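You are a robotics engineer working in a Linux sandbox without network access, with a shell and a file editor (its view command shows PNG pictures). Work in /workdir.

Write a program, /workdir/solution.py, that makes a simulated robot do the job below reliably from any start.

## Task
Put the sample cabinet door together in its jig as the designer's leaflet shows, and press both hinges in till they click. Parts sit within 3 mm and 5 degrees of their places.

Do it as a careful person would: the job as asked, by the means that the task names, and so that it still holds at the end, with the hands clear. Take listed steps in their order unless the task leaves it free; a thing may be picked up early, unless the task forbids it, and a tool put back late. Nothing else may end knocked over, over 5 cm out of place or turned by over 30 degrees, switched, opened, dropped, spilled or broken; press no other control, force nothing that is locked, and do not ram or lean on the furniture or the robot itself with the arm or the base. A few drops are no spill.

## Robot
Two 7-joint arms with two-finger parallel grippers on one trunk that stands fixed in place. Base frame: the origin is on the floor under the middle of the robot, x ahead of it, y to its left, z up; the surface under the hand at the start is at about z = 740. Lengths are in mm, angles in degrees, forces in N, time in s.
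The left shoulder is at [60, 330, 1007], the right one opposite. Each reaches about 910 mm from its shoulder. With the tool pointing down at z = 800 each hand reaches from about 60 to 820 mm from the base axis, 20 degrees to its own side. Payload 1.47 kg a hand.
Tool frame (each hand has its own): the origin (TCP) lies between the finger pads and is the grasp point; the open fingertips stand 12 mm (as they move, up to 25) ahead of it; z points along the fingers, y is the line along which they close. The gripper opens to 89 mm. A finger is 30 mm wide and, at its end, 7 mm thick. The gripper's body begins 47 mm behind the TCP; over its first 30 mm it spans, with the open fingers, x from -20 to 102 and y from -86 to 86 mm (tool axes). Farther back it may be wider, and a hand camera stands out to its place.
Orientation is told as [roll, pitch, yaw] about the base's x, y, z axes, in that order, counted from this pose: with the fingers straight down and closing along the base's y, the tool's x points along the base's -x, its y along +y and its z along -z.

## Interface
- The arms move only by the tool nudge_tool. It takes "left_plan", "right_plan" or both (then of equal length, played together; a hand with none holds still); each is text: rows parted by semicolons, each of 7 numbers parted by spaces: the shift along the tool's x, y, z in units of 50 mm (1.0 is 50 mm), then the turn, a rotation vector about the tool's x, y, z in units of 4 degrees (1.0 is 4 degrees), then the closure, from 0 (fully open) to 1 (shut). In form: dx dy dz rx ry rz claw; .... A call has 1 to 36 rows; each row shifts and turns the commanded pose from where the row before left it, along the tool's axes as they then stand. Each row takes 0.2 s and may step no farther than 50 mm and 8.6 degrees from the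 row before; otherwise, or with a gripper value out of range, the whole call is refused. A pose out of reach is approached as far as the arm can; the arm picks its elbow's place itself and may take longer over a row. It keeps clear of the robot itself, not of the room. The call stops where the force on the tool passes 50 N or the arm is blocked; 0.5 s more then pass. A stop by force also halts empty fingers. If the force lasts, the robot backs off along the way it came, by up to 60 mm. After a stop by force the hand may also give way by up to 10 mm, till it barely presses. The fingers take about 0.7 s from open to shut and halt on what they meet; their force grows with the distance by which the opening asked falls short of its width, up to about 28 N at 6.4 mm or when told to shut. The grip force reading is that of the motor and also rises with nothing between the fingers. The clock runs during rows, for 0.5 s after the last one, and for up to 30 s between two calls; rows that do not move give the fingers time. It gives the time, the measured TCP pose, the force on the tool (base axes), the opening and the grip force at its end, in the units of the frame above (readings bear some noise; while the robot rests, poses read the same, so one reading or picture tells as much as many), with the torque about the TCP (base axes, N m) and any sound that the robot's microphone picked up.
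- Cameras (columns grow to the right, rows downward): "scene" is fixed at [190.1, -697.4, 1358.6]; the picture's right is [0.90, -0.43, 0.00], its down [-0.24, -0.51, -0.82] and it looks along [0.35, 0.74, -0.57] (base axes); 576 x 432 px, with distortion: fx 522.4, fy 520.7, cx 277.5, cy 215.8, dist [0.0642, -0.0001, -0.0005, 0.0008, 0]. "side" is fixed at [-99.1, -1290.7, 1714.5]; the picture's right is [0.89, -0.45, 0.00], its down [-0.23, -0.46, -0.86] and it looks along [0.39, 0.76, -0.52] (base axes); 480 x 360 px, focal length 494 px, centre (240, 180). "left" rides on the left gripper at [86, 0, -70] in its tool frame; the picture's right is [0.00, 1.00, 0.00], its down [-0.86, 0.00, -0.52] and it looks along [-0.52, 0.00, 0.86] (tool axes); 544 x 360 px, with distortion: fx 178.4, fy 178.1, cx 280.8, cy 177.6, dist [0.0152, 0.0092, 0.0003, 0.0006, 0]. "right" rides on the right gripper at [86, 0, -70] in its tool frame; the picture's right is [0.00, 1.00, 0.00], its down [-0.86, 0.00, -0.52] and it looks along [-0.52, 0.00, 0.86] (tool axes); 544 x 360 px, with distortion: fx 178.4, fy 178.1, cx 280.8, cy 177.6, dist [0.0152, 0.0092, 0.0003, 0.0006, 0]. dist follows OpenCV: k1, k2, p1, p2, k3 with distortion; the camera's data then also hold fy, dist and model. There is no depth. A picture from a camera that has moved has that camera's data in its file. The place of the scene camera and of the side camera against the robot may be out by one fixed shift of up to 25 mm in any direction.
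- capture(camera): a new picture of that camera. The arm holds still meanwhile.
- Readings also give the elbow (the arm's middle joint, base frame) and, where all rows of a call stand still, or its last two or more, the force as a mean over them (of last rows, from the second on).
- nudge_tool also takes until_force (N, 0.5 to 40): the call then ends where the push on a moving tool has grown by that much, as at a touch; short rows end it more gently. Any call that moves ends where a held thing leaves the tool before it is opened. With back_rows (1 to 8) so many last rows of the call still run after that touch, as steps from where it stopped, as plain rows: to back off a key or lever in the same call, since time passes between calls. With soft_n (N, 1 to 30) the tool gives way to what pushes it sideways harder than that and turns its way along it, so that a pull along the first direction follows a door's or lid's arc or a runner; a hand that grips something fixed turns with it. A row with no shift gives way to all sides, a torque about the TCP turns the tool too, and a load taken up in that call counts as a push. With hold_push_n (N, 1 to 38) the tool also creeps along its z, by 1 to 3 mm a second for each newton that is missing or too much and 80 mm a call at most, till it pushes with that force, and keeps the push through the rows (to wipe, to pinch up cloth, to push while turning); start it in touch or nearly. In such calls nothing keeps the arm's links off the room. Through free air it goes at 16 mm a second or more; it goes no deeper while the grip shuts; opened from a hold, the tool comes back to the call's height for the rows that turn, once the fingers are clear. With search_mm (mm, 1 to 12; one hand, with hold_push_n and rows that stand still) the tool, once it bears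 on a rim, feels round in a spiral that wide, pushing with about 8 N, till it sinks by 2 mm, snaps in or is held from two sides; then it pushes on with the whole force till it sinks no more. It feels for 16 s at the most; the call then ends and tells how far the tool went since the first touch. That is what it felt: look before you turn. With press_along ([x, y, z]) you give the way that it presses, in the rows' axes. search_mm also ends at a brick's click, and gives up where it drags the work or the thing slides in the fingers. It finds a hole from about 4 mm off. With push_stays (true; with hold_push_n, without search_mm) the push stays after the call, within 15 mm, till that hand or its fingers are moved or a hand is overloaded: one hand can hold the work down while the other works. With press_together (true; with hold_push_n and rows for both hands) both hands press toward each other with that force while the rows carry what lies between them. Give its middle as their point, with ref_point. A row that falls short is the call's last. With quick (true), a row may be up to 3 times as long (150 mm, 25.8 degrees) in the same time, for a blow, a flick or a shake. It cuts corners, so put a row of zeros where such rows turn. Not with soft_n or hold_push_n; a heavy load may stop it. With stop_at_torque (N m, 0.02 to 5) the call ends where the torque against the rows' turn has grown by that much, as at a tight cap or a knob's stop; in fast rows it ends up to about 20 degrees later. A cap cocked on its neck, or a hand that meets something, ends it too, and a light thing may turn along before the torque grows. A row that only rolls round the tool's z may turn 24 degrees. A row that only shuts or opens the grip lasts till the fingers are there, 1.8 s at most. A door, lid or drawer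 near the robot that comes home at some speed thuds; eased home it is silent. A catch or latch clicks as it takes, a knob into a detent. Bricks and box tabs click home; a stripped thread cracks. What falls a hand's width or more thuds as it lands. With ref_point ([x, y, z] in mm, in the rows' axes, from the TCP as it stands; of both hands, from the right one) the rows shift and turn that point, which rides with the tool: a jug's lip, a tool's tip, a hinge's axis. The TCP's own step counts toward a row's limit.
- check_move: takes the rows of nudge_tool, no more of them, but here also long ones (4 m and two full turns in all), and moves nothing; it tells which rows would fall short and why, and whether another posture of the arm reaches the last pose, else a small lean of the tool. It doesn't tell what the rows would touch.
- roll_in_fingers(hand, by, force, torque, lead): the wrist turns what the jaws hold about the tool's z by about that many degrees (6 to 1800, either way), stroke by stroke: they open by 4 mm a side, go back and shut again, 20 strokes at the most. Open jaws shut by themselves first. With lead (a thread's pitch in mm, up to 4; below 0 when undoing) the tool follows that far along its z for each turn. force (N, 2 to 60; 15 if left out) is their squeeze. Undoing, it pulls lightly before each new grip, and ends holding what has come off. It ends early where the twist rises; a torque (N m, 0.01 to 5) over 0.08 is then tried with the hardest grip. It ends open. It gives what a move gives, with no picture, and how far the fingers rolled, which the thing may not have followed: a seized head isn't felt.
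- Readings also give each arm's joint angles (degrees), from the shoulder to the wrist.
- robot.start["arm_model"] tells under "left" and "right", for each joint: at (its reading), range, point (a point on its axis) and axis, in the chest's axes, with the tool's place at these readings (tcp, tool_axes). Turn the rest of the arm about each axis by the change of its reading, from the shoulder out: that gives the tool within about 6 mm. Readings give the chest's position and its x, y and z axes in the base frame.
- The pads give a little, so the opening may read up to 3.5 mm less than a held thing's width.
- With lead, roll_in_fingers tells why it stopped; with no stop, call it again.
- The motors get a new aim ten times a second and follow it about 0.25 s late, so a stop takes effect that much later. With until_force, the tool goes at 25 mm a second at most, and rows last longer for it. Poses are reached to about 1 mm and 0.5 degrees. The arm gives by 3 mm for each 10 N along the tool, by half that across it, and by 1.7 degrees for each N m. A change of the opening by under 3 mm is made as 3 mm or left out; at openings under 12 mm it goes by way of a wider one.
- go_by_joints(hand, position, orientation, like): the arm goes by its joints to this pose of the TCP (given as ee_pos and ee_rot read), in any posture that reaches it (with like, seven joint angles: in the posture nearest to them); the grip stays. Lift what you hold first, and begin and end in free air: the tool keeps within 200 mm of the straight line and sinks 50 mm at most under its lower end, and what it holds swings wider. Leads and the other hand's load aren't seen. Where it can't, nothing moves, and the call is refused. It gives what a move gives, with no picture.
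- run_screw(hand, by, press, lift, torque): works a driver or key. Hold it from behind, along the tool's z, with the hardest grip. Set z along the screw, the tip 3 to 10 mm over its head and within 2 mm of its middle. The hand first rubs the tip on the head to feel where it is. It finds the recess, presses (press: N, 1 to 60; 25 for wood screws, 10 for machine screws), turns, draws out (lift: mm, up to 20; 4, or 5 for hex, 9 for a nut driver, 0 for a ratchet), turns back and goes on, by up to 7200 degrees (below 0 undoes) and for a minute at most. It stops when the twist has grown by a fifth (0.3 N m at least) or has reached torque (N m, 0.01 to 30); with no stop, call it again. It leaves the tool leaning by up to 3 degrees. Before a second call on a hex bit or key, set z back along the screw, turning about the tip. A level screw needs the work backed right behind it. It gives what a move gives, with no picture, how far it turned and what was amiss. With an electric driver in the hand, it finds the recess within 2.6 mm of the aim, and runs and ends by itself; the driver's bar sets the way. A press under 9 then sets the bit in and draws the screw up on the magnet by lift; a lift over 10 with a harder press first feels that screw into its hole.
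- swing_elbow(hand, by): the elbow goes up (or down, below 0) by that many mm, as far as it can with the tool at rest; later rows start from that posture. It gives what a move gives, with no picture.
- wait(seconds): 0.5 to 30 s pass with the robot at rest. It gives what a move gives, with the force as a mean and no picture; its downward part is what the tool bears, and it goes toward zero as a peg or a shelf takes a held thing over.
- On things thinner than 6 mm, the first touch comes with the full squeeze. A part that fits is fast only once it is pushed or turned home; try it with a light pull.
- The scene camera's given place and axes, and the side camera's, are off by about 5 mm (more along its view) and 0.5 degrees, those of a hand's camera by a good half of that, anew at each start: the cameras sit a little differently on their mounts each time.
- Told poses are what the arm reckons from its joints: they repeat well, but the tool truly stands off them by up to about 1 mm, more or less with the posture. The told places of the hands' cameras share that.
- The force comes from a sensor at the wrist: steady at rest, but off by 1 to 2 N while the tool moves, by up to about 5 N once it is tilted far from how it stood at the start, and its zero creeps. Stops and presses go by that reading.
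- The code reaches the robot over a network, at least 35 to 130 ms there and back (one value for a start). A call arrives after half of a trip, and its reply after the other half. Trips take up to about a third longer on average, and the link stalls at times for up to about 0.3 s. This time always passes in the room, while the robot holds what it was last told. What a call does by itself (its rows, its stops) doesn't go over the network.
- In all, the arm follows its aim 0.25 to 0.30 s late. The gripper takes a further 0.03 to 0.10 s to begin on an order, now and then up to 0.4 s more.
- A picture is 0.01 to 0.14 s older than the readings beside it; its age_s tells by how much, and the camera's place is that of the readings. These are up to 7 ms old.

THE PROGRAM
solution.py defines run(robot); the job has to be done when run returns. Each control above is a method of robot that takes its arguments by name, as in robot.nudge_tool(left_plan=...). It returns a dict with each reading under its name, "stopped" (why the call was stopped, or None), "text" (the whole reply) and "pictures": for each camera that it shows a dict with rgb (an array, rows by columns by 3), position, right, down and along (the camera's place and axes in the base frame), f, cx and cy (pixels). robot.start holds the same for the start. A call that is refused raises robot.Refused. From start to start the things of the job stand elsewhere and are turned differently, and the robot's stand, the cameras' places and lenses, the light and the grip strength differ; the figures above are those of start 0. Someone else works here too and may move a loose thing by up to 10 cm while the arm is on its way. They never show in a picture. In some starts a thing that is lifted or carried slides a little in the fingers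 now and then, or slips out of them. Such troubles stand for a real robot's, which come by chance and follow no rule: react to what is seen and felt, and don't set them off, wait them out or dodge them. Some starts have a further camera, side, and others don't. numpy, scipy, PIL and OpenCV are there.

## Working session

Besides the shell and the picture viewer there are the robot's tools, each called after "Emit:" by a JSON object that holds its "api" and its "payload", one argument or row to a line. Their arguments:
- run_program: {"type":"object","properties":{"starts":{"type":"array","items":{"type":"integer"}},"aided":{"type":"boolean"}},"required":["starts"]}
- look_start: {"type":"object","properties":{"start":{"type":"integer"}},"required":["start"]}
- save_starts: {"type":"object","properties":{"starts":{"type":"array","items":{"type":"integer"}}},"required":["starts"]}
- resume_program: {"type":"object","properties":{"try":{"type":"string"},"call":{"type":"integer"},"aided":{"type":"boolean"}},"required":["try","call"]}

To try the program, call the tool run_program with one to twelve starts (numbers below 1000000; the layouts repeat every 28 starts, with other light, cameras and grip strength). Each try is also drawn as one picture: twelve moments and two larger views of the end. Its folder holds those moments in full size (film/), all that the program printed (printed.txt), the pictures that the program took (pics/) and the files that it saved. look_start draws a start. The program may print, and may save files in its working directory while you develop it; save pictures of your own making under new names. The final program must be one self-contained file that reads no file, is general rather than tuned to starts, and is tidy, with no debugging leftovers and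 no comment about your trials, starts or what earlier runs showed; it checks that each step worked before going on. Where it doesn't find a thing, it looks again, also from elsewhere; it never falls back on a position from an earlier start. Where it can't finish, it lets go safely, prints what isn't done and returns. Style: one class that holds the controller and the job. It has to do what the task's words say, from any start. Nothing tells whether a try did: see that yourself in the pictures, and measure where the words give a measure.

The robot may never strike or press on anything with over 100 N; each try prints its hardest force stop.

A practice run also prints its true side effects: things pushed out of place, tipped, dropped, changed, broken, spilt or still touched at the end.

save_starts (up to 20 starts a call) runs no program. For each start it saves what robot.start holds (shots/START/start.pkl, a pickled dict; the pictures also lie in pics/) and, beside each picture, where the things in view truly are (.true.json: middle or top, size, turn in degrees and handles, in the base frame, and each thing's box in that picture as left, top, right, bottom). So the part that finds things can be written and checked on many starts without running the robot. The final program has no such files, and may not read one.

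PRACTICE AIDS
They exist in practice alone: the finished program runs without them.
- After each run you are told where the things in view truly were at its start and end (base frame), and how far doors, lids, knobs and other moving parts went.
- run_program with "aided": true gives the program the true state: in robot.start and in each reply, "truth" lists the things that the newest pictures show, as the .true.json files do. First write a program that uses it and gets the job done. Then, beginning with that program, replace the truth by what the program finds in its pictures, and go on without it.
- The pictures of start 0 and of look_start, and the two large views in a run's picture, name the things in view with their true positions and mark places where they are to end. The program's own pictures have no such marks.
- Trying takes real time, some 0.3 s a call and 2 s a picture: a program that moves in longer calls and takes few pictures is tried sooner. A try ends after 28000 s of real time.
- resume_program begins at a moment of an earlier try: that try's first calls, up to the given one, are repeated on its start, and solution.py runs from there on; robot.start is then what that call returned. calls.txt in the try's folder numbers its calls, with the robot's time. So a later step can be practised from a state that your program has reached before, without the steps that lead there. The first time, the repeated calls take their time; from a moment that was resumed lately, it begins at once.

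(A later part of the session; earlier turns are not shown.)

```bash
cd /workdir && wc -l src/* && cat src/c_arm.py && cat dev/log.py
```

```text
    18 src/a_const.py
   175 src/b_geom.py
   144 src/c_arm.py
   181 src/d_vision.py
    85 src/e_shapes.py
   551 src/f_find.py
    96 src/g_grips.py
    51 src/h_seats.py
   373 src/m_control.py
   204 src/n_plan.py
   129 src/o_handle.py
    88 src/p_job.py
   228 src/q_hands.py
   186 src/r_job.py
  2509 total


# ------------------------------------------------------------------------------------- the arms

# Balls that fill the links of the upright right arm: joints before the link, middle from the
# shoulder, radius. The left arm is its mirror image.
LINK_BALLS = np.array([
    (0, 0, 0, -200, 62), (0, 0, 0, -100, 55), (1, 0, 0, 0, 58), (2, 0, 70, 0, 52),
    (2, 0, 70, 90, 50), (2, 0, 10, 140, 52), (3, 0, 0, 200, 52), (3, 45, 55, 250, 48),
    (3, 52, 55, 293, 48), (4, 52, -10, 293, 48), (4, 52, -78, 293, 46), (4, 15, -78, 345, 44),
    (4, -25, -70, 400, 46), (4, -25, 0, 415, 50), (5, -25, 0, 490, 47), (5, -25, -45, 545, 40),
    (5, -25, -58, 590, 36), (5, -25, -55, 635, 42), (6, -25, 5, 635, 46), (6, -65, 0, 635, 46),
    (6, -101, 0, 625, 47), (6, -101, 0, 680, 44), (7, -101, 0, 720, 48)], float)
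JOINT_WEIGHTS = np.array([1.5, 1.5, 1.2, 1.2, 0.7, 0.7, 0.3])
ARM_REACH = 649.0
WRIST_LENGTH, WRIST_OFFSET = 247.0, 76.0
FULL_OPENING = 88.8
CAMERA_MOUNT = pose((86.2, 0, -69.9), Rotation.from_euler("ZX", (90, -31.14), degrees=True).as_matrix())


def fingertip(opening):
    """How far the fingertips stand ahead of the TCP."""
    return np.sqrt(55.0 ** 2 - (opening / 2 - 9) ** 2) - 29.9


def gripper_boxes(opening):
    """The gripper in its tool frame: the two pads first, the camera last."""
    gap, tip = opening / 2, fingertip(opening)
    fingers = [((-15, 15), (gap, gap + 7), (tip - 38, tip)),
               ((-12, 12), (gap + 5, gap + 9.5), (tip - 38, tip - 9)),
               ((-15, 15), (gap - 1, gap + 21), (tip - 62, tip - 36)),
               ((-9, 9), (gap + 10, gap + 32), (tip - 70, tip - 52)),
               ((-9, 9), (40, 52 + 0.77 * gap), (-90, tip - 63))]
    solids = [box(x, np.multiply(side, y), z) for x, y, z in fingers for side in (-1, 1)]
    return np.array(solids + [
        box(21, 50, (-80, -47)), box(31, 50, (-115, -80)), box(38, 48, (-150, -115)),
        box((-59, -30), 16, (-135, -87)), box((30, 85), 7, (-140, -85)),
        CAMERA_MOUNT @ box(14, 13, (-28, 0))])


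def gripper_sweep(first, last):
    """The room that the gripper needs while its opening goes from one width to another."""
    openings = np.linspace(first, last, 2 + int(abs(last - first) / 30))
    return np.concatenate([gripper_boxes(opening)[:10] for opening in openings[1:]] + [gripper_boxes(first)])


def arm_model(told, chest, mirrored):
    axes = unit(told["axis"])
    cross = np.swapaxes(np.cross(axes[:, None], np.eye(3)), 1, 2)
    left, _, right = np.linalg.svd(np.transpose(told["tool_axes"]))
    arm = SimpleNamespace(
        at=np.array(told["at"]), range=np.array(told["range"]), axes=axes, cross=cross,
        points=np.add(told["point"], chest), tool=pose(np.add(told["tcp"], chest), left @ right),
        sign=-1.0 if mirrored else 1.0, ball_links=LINK_BALLS[:, 0].astype(int))
    upright = link_frames(arm, np.zeros((1, 7)))[0, arm.ball_links]
    middles = arm.points[0] + LINK_BALLS[:, 1:4] * (1, arm.sign, 1)
    arm.balls = np.einsum("bij,bj->bi", inverse(upright), np.c_[middles, np.ones(len(middles))])
    return arm


def link_frames(arm, joints):
    """For each posture, how the base and each of the seven links has moved from the told one."""
    angles = np.radians(joints - arm.at)[..., None, None]
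    rotations = (np.eye(3) + np.sin(angles) * arm.cross
                 + (1 - np.cos(angles)) * (arm.cross @ arm.cross))
    frames = np.tile(np.eye(4), (len(joints), 8, 1, 1))
    frames[:, 1:, :3, :3] = rotations
    frames[:, 1:, :3, 3] = arm.points - np.einsum("njab,jb->nja", rotations, arm.points)
    for link in range(2, 8):
        frames[:, link] = frames[:, link - 1] @ frames[:, link]
    return frames


def tool_poses(arm, joints):
    return link_frames(arm, joints)[:, 7] @ arm.tool


def link_balls(arm, joints):
    frames = link_frames(arm, joints)[:, arm.ball_links, :3]
    return np.einsum("nbij,bj->nbi", frames, arm.balls)


def tool_and_jacobian(arm, joints):
    """The tool's poses and their Jacobians, with 300 mm counted as one radian."""
    frames = link_frames(arm, joints)
    tool = frames[:, 7] @ arm.tool
    axes = np.einsum("njab,jb->nja", frames[:, :7, :3, :3], arm.axes)
    points = np.einsum("njab,jb->nja", frames[:, :7, :3, :3], arm.points) + frames[:, :7, :3, 3]
    linear = np.cross(axes, tool[:, None, :3, 3] - points) / 300
    return tool, np.swapaxes(np.concatenate([linear, axes], 2), 1, 2)


def solve_joints(arm, targets, seeds, rounds=45):
    """Damped least squares from each seed to its target: the postures, and which arrived."""
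    joints = np.array(seeds, float)
    arrived = np.zeros(len(joints), bool)
    for _ in range(rounds):
        busy = np.flatnonzero(~arrived)
        if not len(busy):
            break
        tool, jacobian = tool_and_jacobian(arm, joints[busy])
        goal = targets[busy]
        error = np.c_[(goal[:, :3, 3] - tool[:, :3, 3]) / 300, Rotation.from_matrix(
            goal[:, :3, :3] @ np.swapaxes(tool[:, :3, :3], 1, 2)).as_rotvec()]
        arrived[busy] = np.linalg.norm(error, axis=1) < 1e-3
        transposed = np.swapaxes(jacobian, 1, 2)
        step = (transposed @ np.linalg.solve(jacobian @ transposed + 1e-3 * np.eye(6),
                                             error[..., None]))[..., 0]
        step *= np.minimum(1, 0.4 / np.abs(step).max(1, keepdims=True).clip(1e-9))
        joints[busy] = np.clip(joints[busy] + np.degrees(step),
                               arm.range[:, 0] + 6, arm.range[:, 1] - 6)
    return joints, arrived


def within_reach(arm, targets):
    """A quick test: whether the wrist could lie within the arm's length of the shoulder."""
    along = targets[:, :3, 2]
    offset = targets[:, :3, 3] - WRIST_LENGTH * along - arm.points[0]
    ahead = np.einsum("ni,ni->n", offset, along)
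    aside = np.linalg.norm(offset - ahead[:, None] * along, axis=1)
    return np.hypot(ahead, aside - WRIST_OFFSET) < ARM_REACH - 4


def posture_seeds(arm, targets):
    """Elbow-up postures to start from, several for each target."""
    wrist = targets[:, :3, 3] - WRIST_LENGTH * targets[:, :3, 2] - arm.points[0]
    heading = arm.sign * np.degrees(np.arctan2(wrist[:, 1], wrist[:, 0]))
    shapes = np.array([(-0.7 * elbow, 25, elbow, 100, roll, bend, 0) for elbow in (0, -35, 35)
                       for roll, bend in ((0, 60), (0, -35), (105, 70), (-105, 70))], float)
    seeds = np.tile(shapes, (len(targets), 1, 1))
    seeds[..., 0] += heading[:, None]
    tools = tool_poses(arm, seeds.reshape(-1, 7)).reshape(len(targets), -1, 4, 4)
    left = np.swapaxes(tools[..., :3, :3], -1, -2) @ targets[:, None, :3, :3]
    roll = np.arctan2(left[..., 1, 0] - left[..., 0, 1], left[..., 0, 0] + left[..., 1, 1])
    seeds[..., 6] = np.clip(arm.sign * np.degrees(roll), -160, 160)
    return seeds


def posture_cost(arm, joints):
    """Small for postures far from the joints' ends and from singularities, elbow up."""
    spare = np.minimum(joints - arm.range[:, 0], arm.range[:, 1] - joints)
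    weakest = np.linalg.svd(tool_and_jacobian(arm, joints)[1], compute_uv=False)[:, -1]
    return ((((28 - spare).clip(0) / 12) ** 2).sum(1) + ((0.2 - weakest).clip(0) / 0.08) ** 2
            + (joints[:, 2] / 50) ** 2)


import pickle, time as _time, os as _os
class Tap:
    """dev: logs every call"""
    def __init__(s, robot):
        s.r=robot; s.start=robot.start; s.Refused=robot.Refused; s.n=0; s.f=open('trace.txt','w'); s.t0=_time.time(); s.true=None; s.seen=[]
    def __getattr__(s,name):
        def call(**kw):
            try: r=getattr(s.r,name)(**kw)
            except s.Refused as x:
                print(f'-- refused {name} {x}',file=s.f,flush=True); raise
            s.n+=1
            if name=='capture': s.true=r.get('truth'); s.seen.append(s.true or [])
            h=kw.get('hand') or kw.get('camera') or ('left' if 'left_plan' in kw else 'right')
            o={k:v for k,v in kw.items() if not k.endswith('_plan') and k not in('hand','camera','position','orientation','like')}
            if name=='capture': print(f'#{s.n} capture {h}',file=s.f,flush=True)
            else:
                extra=[l for l in r['text'].split('\n') if not l.startswith(('t:','left_','right_','chest','left joints','right joints','stops so far'))]
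                print(f"#{s.n} t{r['t']:.0f}/{_time.time()-s.t0:.0f} {name[:5]} {h} {o or ''} p{r[h+'_ee_pos']} F{r[h+'_wrist_force']} M{r[h+'_moment']} o{r[h+'_opening']}",
                      *( [np.round(r[h+'_joint angles']).astype(int), 'dq %.0f'%np.abs(np.array(kw['like'])-r[h+'_joint angles']).max()] if 'like' in kw else []),*[e[:230] for e in extra],file=s.f,flush=True)
            return r
        return call
def slim(v):
    d=dict(vars(v)); d['image']=np.clip(v.image,0,255).round().astype(np.uint8); return d
np.set_printoptions(suppress=True,precision=2,linewidth=170,legacy='1.25')

def _canvas(v,s=2):
    return cv2.resize(np.clip(v.image[...,::-1]*1.1,0,255).astype(np.uint8),None,fx=s,fy=s,interpolation=cv2.INTER_CUBIC)
def _note(self,*a,view=None,part=None,frame=None,shapes=(),say=False):
    t=' '.join(('%.2f'%x if isinstance(x,(float,np.floating)) else str(x)) for x in a)
    print('   >',t,file=self.robot.f,flush=True)
    if say and a[0] in ("ERROR",): print(t)
    if view is not None:
        im=_canvas(view)
        for sh,T in list(shapes)+([(part.shape,frame)] if part is not None else []):
            p,_=sh.outline(apply(inverse(T),view.camera[:3,3])); p=apply(T,p)
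            for q in (project(view,p[visible(view,p,np.concatenate([self.screens(part),T@sh.screens]))])+.5)*2-.5:
                cv2.circle(im,(int(round(q[0])),int(round(q[1]))),1,(0,0,255),-1)
        cv2.putText(im,t[:70],(5,20),0,.6,(0,255,255),2); cv2.imwrite('n%03d_%s.jpg'%(self.robot.n,a[0]),im)
        pickle.dump((slim(view),None if part is None else (part.shape.name,frame),self.screens(part)),open('n%03d_%s.pkl'%(self.robot.n,a[0]),'wb'))
DoorAssembler.note=_note
_SH={s.name:s for s in (RAIL,SLAT,STILE,HINGE)}
_IM={}
def _imfile(o):
    if id(o) not in _IM:
        f=_os.path.abspath('im%03d.npy'%len(_IM)); np.save(f,np.clip(o,0,255).round().astype(np.uint8)); _IM[id(o)]=(f,o)
    return _IM[id(o)][0]
class _P(pickle.Pickler):
    def persistent_id(s,o):
        if isinstance(o,np.ndarray) and o.shape[1:]==(544,3): return ('img',cv2.imencode('.png',np.clip(o,0,255).round().astype(np.uint8))[1].tobytes()) if 0 else ('imf',_imfile(o))
        for k,v in _SH.items():
            if o is v: return ('shape',k)
        for i,v in enumerate(SEATS):
            if o is v: return ('seat',i)
class _U(pickle.Unpickler):
    def persistent_load(s,p): return np.load(p[1]).astype(np.float32) if p[0]=='imf' else _SH[p[1]] if p[0]=='shape' else SEATS[p[1]]
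def checkpoint(A,tag='',extra=None):
    d={k:v for k,v in vars(A).items() if k not in('robot','reading','views','last_means')}
    if getattr(A.robot,'vid',None) is not A.views:
        A.robot.vid=A.views; A.robot.vfile=_os.path.abspath('views%03d.pkl'%A.robot.n)
        pickle.dump([slim(v) for v in A.views],open(A.robot.vfile,'wb'))
    d['views']=A.robot.vfile
    with open('ck%03d.pkl'%A.robot.n,'wb') as f: _P(f).dump((d,extra,{k:v for k,v in A.reading.items() if k not in('pictures','truth')}))
    print('== checkpoint',A.robot.n,tag,file=A.robot.f,flush=True)
def restore(robot,path):
    d,extra,reading=_U(open(path,'rb')).load()
    A=DoorAssembler.__new__(DoorAssembler); vars(A).update(d,last_means=None)
    if robot is None: robot=SimpleNamespace(start=reading,Refused=KeyError)
    A.robot=Tap(robot); A.reading=robot.start; A.robot.n=int(path[-7:-4])
    A.views=[SimpleNamespace(**{'paint':None,**v,'image':v['image'].astype(np.float32)}) for v in pickle.load(open(A.views,'rb'))]
    A.robot.vid=A.views; A.robot.vfile=d['views']
    return A,extra
def _truth(self,part,frame):
    T=[t for t in (self.robot.true or []) if part.shape.name in t['name'].replace('hinge stile','stile' if part.shape is HINGE else 'hinge stile')]
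    if not T: return ''
    t=min(T,key=lambda t:np.linalg.norm(t['centre']-frame[:3,3])); ext=np.abs((frame@part.shape.solids)[:,2,:3]).sum(1)+(frame@part.shape.solids)[:,2,3]
    return 'T%s tilt %s/%.0f'%(np.round(t['centre']-frame[:3,3],1),t.get('tilt'),np.degrees(np.arccos(min(1,abs(frame[2,2])))))
DoorAssembler.truth=_truth
DoorAssembler.mark=lambda self: checkpoint(self,[q.name for q in self.open_seats()])
def run(robot):
    DoorAssembler(Tap(robot)).run()
_stock=DoorAssembler.take_stock
def _ts(self,views):
    true={}
    for T in self.robot.seen:
        for t in T:
            if any(k in t['name'] for k in ('slat','rail','hinge')): true[t['name'],tuple(np.round(np.divide(t['centre'],3)))]=t
    self.robot.seen=self.robot.seen[-30:]
    pickle.dump(list(true.values()),open('true%03d.pkl'%self.robot.n,'wb'))
    old=self.views; self.views=views; checkpoint(self,'stock'); _os.rename('ck%03d.pkl'%self.robot.n,'st%03d.pkl'%self.robot.n); self.views=old
    t0=_time.time(); _stock(self,views)
    if true:
        for p in self.parts:
            d=min(np.linalg.norm(t['centre']-p.pose[:3,3]) for t in true.values())
            if d>3.5: self.note('FALSE',p.shape.name,p.pose[:3,3].round(),d,say=True)
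    self.note('stocked',len(self.parts),'%.0fs'%(_time.time()-t0),say=len(self.parts)<12)
DoorAssembler.take_stock=_ts
_survey=DoorAssembler.survey
def _sv(self,places,unseen):
    if places is SURVEY: self.robot.seen=[]
    return _survey(self,places,unseen)
DoorAssembler.survey=_sv
```

```bash
cd /workdir && cat src/m_control.py
```

```text
# ------------------------------------------------------------------------------------ the robot

# Where each hand looks in the jig's frame: x, y, the tool's yaw and the camera's distance.
SURVEY = {"left": [(0, 60, 10, 260), (0, 150, 90, 220), (0, 260, 180, 260), (0, 80, 270, 220)],
          "right": [(80, -120, -10, 260), (70, -330, -10, 260), (-130, -300, -10, 260),
                    (0, -320, -90, 260), (110, -300, 180, 260), (110, -60, 180, 260),
                    (-120, -100, 180, 260), (0, -150, 90, 260)]}
# The room that is left to the leaflet and the loose parts until they have been seen.
UNSEEN = np.array([shift(235, 0, -9) @ turn(Y, 28) @ box((0, 20), 260, (0, 320)),
                   box(240, (-450, 400), (0, 100))])
# Where to look for a part that the survey has not shown.
SEARCH = {"left": [(x, y, None, 240) for y in (420, 230, 40) for x in (-180, 130)],
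          "right": [(x, y, None, 240) for y in (-420, -250, -80) for x in (-180, 130)]}


class DoorAssembler:
    """Moves the arms, keeps track of the parts and builds the door."""

    def __init__(self, robot):
        self.robot = robot
        self.reading = robot.start
        self.arms = {hand: arm_model(robot.start["arm_model"][hand], robot.start["chest position"],
                                     hand == "left") for hand in HANDS}
        self.closure = dict.fromkeys(HANDS, 0.0)
        self.aims = dict.fromkeys(HANDS)
        self.held = dict.fromkeys(HANDS)
        self.mounts = dict.fromkeys(HANDS, CAMERA_MOUNT)
        self.gains = dict.fromkeys(HANDS, np.ones(3, np.float32))
        self.random = np.random.default_rng(0)
        self.trails = {hand: [] for hand in HANDS}
        self.rests = dict.fromkeys(HANDS)
        self.working = None
        self.failed_grasps = []
        self.clicks = []
        self.last_means = None
        self.jig = None
        self.leaflet = NO_BOXES
        self.unseen = NO_BOXES
        self.parts = []
        self.views = []

    # ---- readings and plain moves

    def tool(self, hand):
        angles = Rotation.from_euler("xyz", self.reading[f"{hand}_ee_rot"], degrees=True)
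        return pose(self.reading[f"{hand}_ee_pos"], angles.as_matrix() @ TOOL_DOWN)

    def joints(self, hand):
        return np.array(self.reading[f"{hand}_joint angles"], float)

    def shoulder(self, hand):
        return self.arms[hand].points[0]

    def opening(self, hand):
        return self.reading[f"{hand}_opening"]

    def force(self, hand):
        return np.array(self.reading[f"{hand}_wrist_force"], float)

    def aim(self, hand):
        """The pose that the arm was last sent to, which its rows start from."""
        aim, give = self.aims[hand], 8 + 1.5 * np.linalg.norm(self.force(hand))
        return self.tool(hand) if aim is None or apart(aim, self.tool(hand))[0] > give else aim

    def nudge(self, hand, rows, **options):
        """Plays rows of shift (mm) and turn (degrees) in tool axes; tells if the call stopped."""
        rows, aim = np.array(rows, float), self.aim(hand)
        plan = ";".join(" ".join(f"{value:.5f}" for value in (*row[:3] / 50, *row[3:] / 4,
                                                              self.closure[hand])) for row in rows)
        self.reading = self.robot.nudge_tool(**{f"{hand}_plan": plan}, **options)
        for row in rows:
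            aim = twisted(aim, np.r_[row[:3], np.radians(row[3:])])
        self.aims[hand] = None if self.reading["stopped"] else aim
        if any(sound in self.reading["text"] for sound in ("snap", "click")):
            self.clicks.append(self.tool(hand)[:3, 3])
        return bool(self.reading["stopped"])

    def slide(self, hand, target, step=20.0, **options):
        """Goes straight to the target in rows of at most step mm; tells if the call stopped."""
        twist = twist_between(self.aim(hand), target)
        count = int(min(36, 1 + max(np.linalg.norm(twist[:3]) / step,
                                    np.degrees(np.linalg.norm(twist[3:])) / 4)))
        rows = [np.r_[Rotation.from_rotvec(twist[3:] * row / count).inv().apply(twist[:3]),
                      np.degrees(twist[3:])] / count for row in range(count)]
        return self.nudge(hand, rows, **options)

    def set_opening(self, hand, opening):
        closure = float(np.clip(1 - opening / FULL_OPENING, 0, 1))
        if closure != self.closure[hand]:
            self.closure[hand] = closure
            self.nudge(hand, np.zeros((1, 6)))

    # ---- keeping clear

    def fixtures(self):
        return self.jig @ np.concatenate([JIG.solids, RACKS])

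    def part_solids(self, without=None):
        return np.concatenate([NO_BOXES] + [part.pose @ part.shape.solids for part in self.parts
                                            if part is not without and part.hand is None])

    def obstacles(self, without=None):
        return np.concatenate([self.jig @ ROOM, TRUNK, self.fixtures(), self.leaflet,
                               self.unseen, self.part_solids(without)])

    def hand_solids(self, hand):
        """The gripper and what it holds, in the tool's frame."""
        solids, part = gripper_boxes(self.opening(hand)), self.held[hand]
        return solids if part is None else np.concatenate([solids, part.grip @ part.shape.solids])

    def other_arm(self, hand):
        """The balls and boxes of the other arm, as it will stand while this one works."""
        other = other_hand(hand)
        arm, joints = self.arms[other], self.joints(other)
        if self.working == other and not self.held[other] and self.rests[other] is not None:
            joints = self.rests[other]
        return link_balls(arm, joints[None])[0], tool_poses(arm, joints[None]) @ self.hand_solids(other)

    def arm_clearance(self, hand, joints, obstacles):
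        """For each posture, how near the links come to the obstacles and to the other arm."""
        balls, radii = link_balls(self.arms[hand], joints)[:, 3:], LINK_BALLS[3:, 4]
        others, other_gripper = self.other_arm(hand)
        gaps = np.linalg.norm(balls[:, :, None] - others, axis=-1) - LINK_BALLS[:, 4] - 10
        distances = box_distance(balls, np.concatenate([obstacles, other_gripper]), 100)
        return (np.minimum(distances, gaps.min(2)) - radii).min(1)

    def path_clearance(self, hand, joints, obstacles, gripper=None):
        """The same for the whole arm with its gripper and load."""
        arm, (others, other_gripper) = self.arms[hand], self.other_arm(hand)
        skin = box_skin(self.hand_solids(hand) if gripper is None else gripper, 20)
        skin = apply(tool_poses(arm, joints), skin)
        balls = np.concatenate([link_balls(arm, joints)[:, :15], others[None].repeat(len(joints), 0)], 1)
        gaps = (np.linalg.norm(skin[:, ::7, None] - balls[:, None], axis=-1)
                - np.r_[LINK_BALLS[:15, 4], LINK_BALLS[:, 4]] - 10)
        return np.min([box_distance(skin, np.concatenate([obstacles, other_gripper]), 40).min(1),
                       gaps.min((1, 2)), self.arm_clearance(hand, joints, obstacles)], axis=0)

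    def clearances(self, hand, joints, gripper=None):
        """A row of path clearances for each box that the hand is in now, and one for all the others.

        A hand that has to get out of one box must not hit another on the way.
        """
        obstacles = self.obstacles()
        inside = box_gaps(obstacles, 0, self.tool(hand) @ self.hand_solids(hand), 1.0) <= 0
        return np.array([self.path_clearance(hand, joints, group, gripper)
                         for group in (obstacles[~inside], *obstacles[inside, None])])

    def posture_costs(self, hand, joints, obstacles):
        room = self.arm_clearance(hand, joints, obstacles)
        costs = posture_cost(self.arms[hand], joints) + ((35 - room).clip(0) / 15) ** 2
        return np.where(room > 12, costs, np.inf)

    def postures(self, hand, targets, obstacles, travel=0.0):
        """For each tool pose the best clear posture and its cost, infinite where there is none."""
        arm, targets = self.arms[hand], np.asarray(targets)
        best, costs = np.zeros((len(targets), 7)), np.full(len(targets), np.inf)
        near = np.flatnonzero(within_reach(arm, targets))
        if len(near):
            seeds = posture_seeds(arm, targets[near])
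            seeds = np.concatenate([seeds, np.tile(self.joints(hand), (len(near), 1, 1))], 1)
            joints, arrived = solve_joints(arm, targets[near].repeat(seeds.shape[1], 0),
                                           seeds.reshape(-1, 7))
            cost = np.where(arrived, travel * np.abs(joints - self.joints(hand)).max(1) / 100, np.inf)
            if arrived.any():
                cost[arrived] += self.posture_costs(hand, joints[arrived], obstacles)
            cost = cost.reshape(len(near), -1)
            best[near] = joints.reshape(len(near), -1, 7)[np.arange(len(near)), cost.argmin(1)]
            costs[near] = cost.min(1)
        return best, costs

    def carrying_costs(self, hand, joints):
        """A load is best carried low and over the board."""
        if not self.held[hand]:
            return np.zeros(len(joints))
        points = tool_poses(self.arms[hand], joints)[:, :3, 3]
        return box_distance(points, (self.jig @ BOARD @ box(0.8, 0.9, (0, 30)))[None], 1000).clip(0) / 3

    def route(self, hand, goal, margin):
        """Postures that lead to the goal on straight joint moves that keep the margin, or None."""
        arm, obstacles, checked = self.arms[hand], self.obstacles(), {}
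        ends = np.array([self.joints(hand), goal])
        at_ends = self.clearances(hand, ends)
        at_ends = np.minimum(at_ends, at_ends.min(0).clip(3))[:, None]
        if at_ends[..., 1].min() < 1:
            return None

        def clear(first, second):
            path = np.linspace(first, second, 3 + int(np.abs(second - first).max() / 3))
            away = np.abs(path[:, None] - ends).max(2)
            wanted = np.minimum(margin, (at_ends - 1.5 + 0.5 * (away - 2).clip(0)).min(2))
            return (self.clearances(hand, path) > wanted).all()

        if clear(*ends):
            return [goal]
        tools = tool_poses(arm, ends)
        lifted = [shift(-back, 0, height) @ tools @ shift(z=-away) for back, height, away in (
            (0, 60, 0), (0, 0, 70), (40, 130, 0), (0, 90, 60), (100, 220, 0))]
        raised, arrived = solve_joints(arm, np.concatenate(lifted), np.tile(ends, (len(lifted), 1)))
        nodes = np.concatenate([ends, raised[arrived], np.reshape(self.trails[hand][-8:], (-1, 7))])
        for spread in (0.5, 1, 1.5, 2):
            first, second = nodes[self.random.integers(len(nodes), size=(2, 120))]
            samples = first + (second - first) * self.random.normal(0.5, 0.5, (120, 7)).clip(0, 1)
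            samples += spread * self.random.normal(0, (15, 20, 10, 20, 30, 25, 10), samples.shape)
            samples = samples.clip(arm.range[:, 0] + 8, arm.range[:, 1] - 8)
            samples = samples[self.path_clearance(hand, samples, obstacles) > margin + 8]
            nodes = np.r_[nodes, samples[np.argsort(self.carrying_costs(hand, samples), kind="stable")[:30]]]
            tolls = self.carrying_costs(hand, nodes)
            lengths = np.linalg.norm((nodes[:, None] - nodes) * JOINT_WEIGHTS, axis=-1)
            lengths += 15 + tolls[:, None] + tolls
            for _ in range(80):
                for edge in (edge for edge, free in checked.items() if not free):
                    lengths[edge] = lengths[edge[::-1]] = np.inf
                onward = dijkstra(lengths, indices=1, return_predecessors=True)[1]
                if onward[0] < 0:
                    break
                path = [0]
                while path[-1] != 1:
                    edge = (path[-1], onward[path[-1]])
                    if edge not in checked:
                        checked[edge] = clear(*nodes[list(edge)])
                    if not checked[edge]:
                        break
                    path.append(edge[1])
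                else:
                    return list(nodes[path[1:]])
        return None

    def swing(self, hand, goal, splits=3):
        """One straight joint move, halved while it is long or the robot refuses it."""
        start = self.joints(hand)
        if np.abs(goal - start)[:6].max() < 50 or not splits:
            target = tool_poses(self.arms[hand], goal[None])[0]
            angles = Rotation.from_matrix(target[:3, :3] @ TOOL_DOWN).as_euler("xyz", degrees=True)
            try:
                self.reading = self.robot.go_by_joints(
                    hand=hand, position=target[:3, 3].tolist(), orientation=angles.tolist(),
                    like=goal.tolist())
                self.aims[hand] = None if self.reading["stopped"] else target
                self.trails[hand].append(goal)
                return not self.reading["stopped"]
            except self.robot.Refused:
                if not splits:
                    return False
        return self.swing(hand, (start + goal) / 2, splits - 1) and self.swing(hand, goal, splits - 1)

    def withdraw(self, hand, opening=None):
        """Backs the hand out of a tight place on the straight way that leaves it most room.

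        Tells if the fingers then have room to go to the opening.
        """
        tool, lengths, ways = self.aim(hand), np.arange(0, 201, 8.0), []
        needed = None if opening is None else gripper_sweep(self.opening(hand), opening)
        if self.clearances(hand, self.joints(hand)[None], needed).min() > 15:
            return True
        for way in unit([Z, Z - tool[:3, 2], -tool[:3, 2], Z - X]):
            tools = np.array([pose(way * length) @ tool for length in lengths])
            seeds = np.tile(self.joints(hand), (len(tools), 1))
            joints, arrived = solve_joints(self.arms[hand], tools, seeds)
            room = np.where(arrived, self.clearances(hand, joints), -99)
            gained = (room if needed is None else self.clearances(hand, joints, needed)).min(0)
            at_start = np.minimum(room[:, :1], room[:, 0].min().clip(3, 15))
            lost = (at_start - np.minimum.accumulate(room, 1)).max(0).clip(0)
            merit = gained.clip(-15, 24) - 3 * lost - 2 * lost ** 2 - lengths / 40
            ways.append((merit.max(), gained[merit.argmax()], tools[merit.argmax()]))
        _, gained, target = max(ways, key=lambda way: way[0])
        if apart(tool, target)[0] > 1 and self.slide(hand, target, 10, until_force=15 if self.held[hand] else 6):
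            return False
        return gained > 3

    def travel(self, hand, goal):
        """Takes the arm to a posture through free air; tells if it arrived."""
        self.withdraw(hand)
        route = self.route(hand, goal, 22) or self.route(hand, goal, 10)
        return route is not None and all(self.swing(hand, posture) for posture in route)

    def reach_any(self, hand, targets, penalties=0.0):
        """Goes to the most convenient of the tool poses and gives its index, or None."""
        obstacles = self.obstacles()
        joints, costs = self.postures(hand, targets, obstacles, travel=1.0)
        costs = np.where(self.path_clearance(hand, joints, obstacles) > 12, costs + penalties, np.inf)
        for index in np.argsort(costs)[:4]:
            if np.isfinite(costs[index]) and self.travel(hand, joints[index]):
                return index
        return None

    def park(self, hand):
        """Takes the arm up and out of the other one's way; tells if it got there."""
        sign = self.arms[hand].sign
        rests = [shift(x, -y * sign, z) @ turn(Z, -yaw * sign) @ pose(rotation=TOOL_DOWN)
                 for x, y, z in ((290, 300, 1180), (330, 260, 1160)) for yaw in range(45, 320, 45)]
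        if self.reach_any(hand, rests) is None:
            return False
        self.rests[hand] = self.joints(hand)
        return True

    def make_ready(self, hand, opening):
        """Parks the other arm and sets the fingers where they have room; tells if that worked."""
        other = other_hand(hand)
        if not self.held[other]:
            if self.working != hand:
                self.working = other
                if not self.park(other):
                    return False
            self.working = hand
        if abs(opening - self.opening(hand)) > 2:
            if not (self.withdraw(hand, opening) or self.park(hand)):
                return False
            self.set_opening(hand, opening)
        return True

    # ---- looking

    def view_of(self, hand, picture):
        view = make_view(picture, hand, self.tool(hand), self.mounts[hand], self.opening(hand))
        view.image *= self.gains[hand]
        return view

    def snap(self, hand):
        return self.view_of(hand, self.robot.capture(camera=hand)["pictures"][hand])

    def look_at(self, hand, point, distance, yaws, leans=(0, 15, 30)):
        """A picture of the point with the tool at one of the yaws, leaning out as need be."""
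        outward = unit(np.cross(Z, point - self.shoulder(hand)))
        choices = list(itertools.product(yaws, leans, (0, 50, 100)))
        targets = [pose(point) @ turn(outward, -lean) @ turn(Z, yaw) @ pose(rotation=TOOL_DOWN)
                   @ pose(-apply(CAMERA_MOUNT, unit((0, -0.3, 1)) * (distance + farther)))
                   for yaw, lean, farther in choices]
        if self.reach_any(hand, targets, np.dot(choices, (0, 0.1, 0.06))) is None:
            return None
        return self.snap(hand)

    def survey(self, places, unseen):
        """Pictures of the places, first by one hand and then by the other, clear of the unseen."""
        views, self.unseen = [], self.jig @ unseen
        for hand in HANDS[::-1] if self.working == "right" else HANDS:
            for x, y, yaw, distance in places[hand] if self.make_ready(hand, FULL_OPENING) else ():
                yaws = self.random.uniform(0, 360, 3) if yaw is None else [yaw, yaw - 20, yaw + 20]
                views.append(self.look_at(hand, apply(self.jig, (x, y, 20)), distance, yaws))
        self.unseen = NO_BOXES
        return [view for view in views if view is not None]

    def glance(self):
        """Pictures that show the board, taken from where the hands start; the wrists roll if need be."""
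        views = [self.view_of(hand, self.reading["pictures"][hand]) for hand in HANDS]
        for _ in range(3):
            if support(views, JIG, find_board(views), NO_BOXES)[0] > JIG_SHOWN:
                return views
            for hand in HANDS:
                self.swing(hand, self.joints(hand) - 70 * np.sign(self.arms[hand].at[6]) * np.eye(7)[6])
                views.append(self.snap(hand))
        return views

    def find_jig(self):
        """Finds the jig and the leaflet and calibrates the cameras; gives the pictures taken."""
        views = self.glance()
        for _ in range(2):
            self.jig = find_board(views)
            views += self.survey(SURVEY, UNSEEN)
            self.jig, self.mounts = calibrate(views, JIG, self.jig, NO_BOXES)
            if support(views, JIG, self.jig, NO_BOXES)[0] > JIG_SHOWN:
                break
        else:
            raise LookupError("the jig is not to be seen")
        white = apply(self.jig, [(x, y, STILE_HEIGHT) for x in (-8, 8) for y in range(-190, 191, 10)])
        for hand in HANDS:
            own = [view for view in views if view.hand == hand]
            self.gains[hand] = 200 / usual(colour_samples(own, white, self.jig @ JIG.solids))
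            for view in own:
                view.image *= self.gains[hand]
        self.leaflet = find_leaflet(views, self.jig) @ LEAFLET.solids
        return views
```

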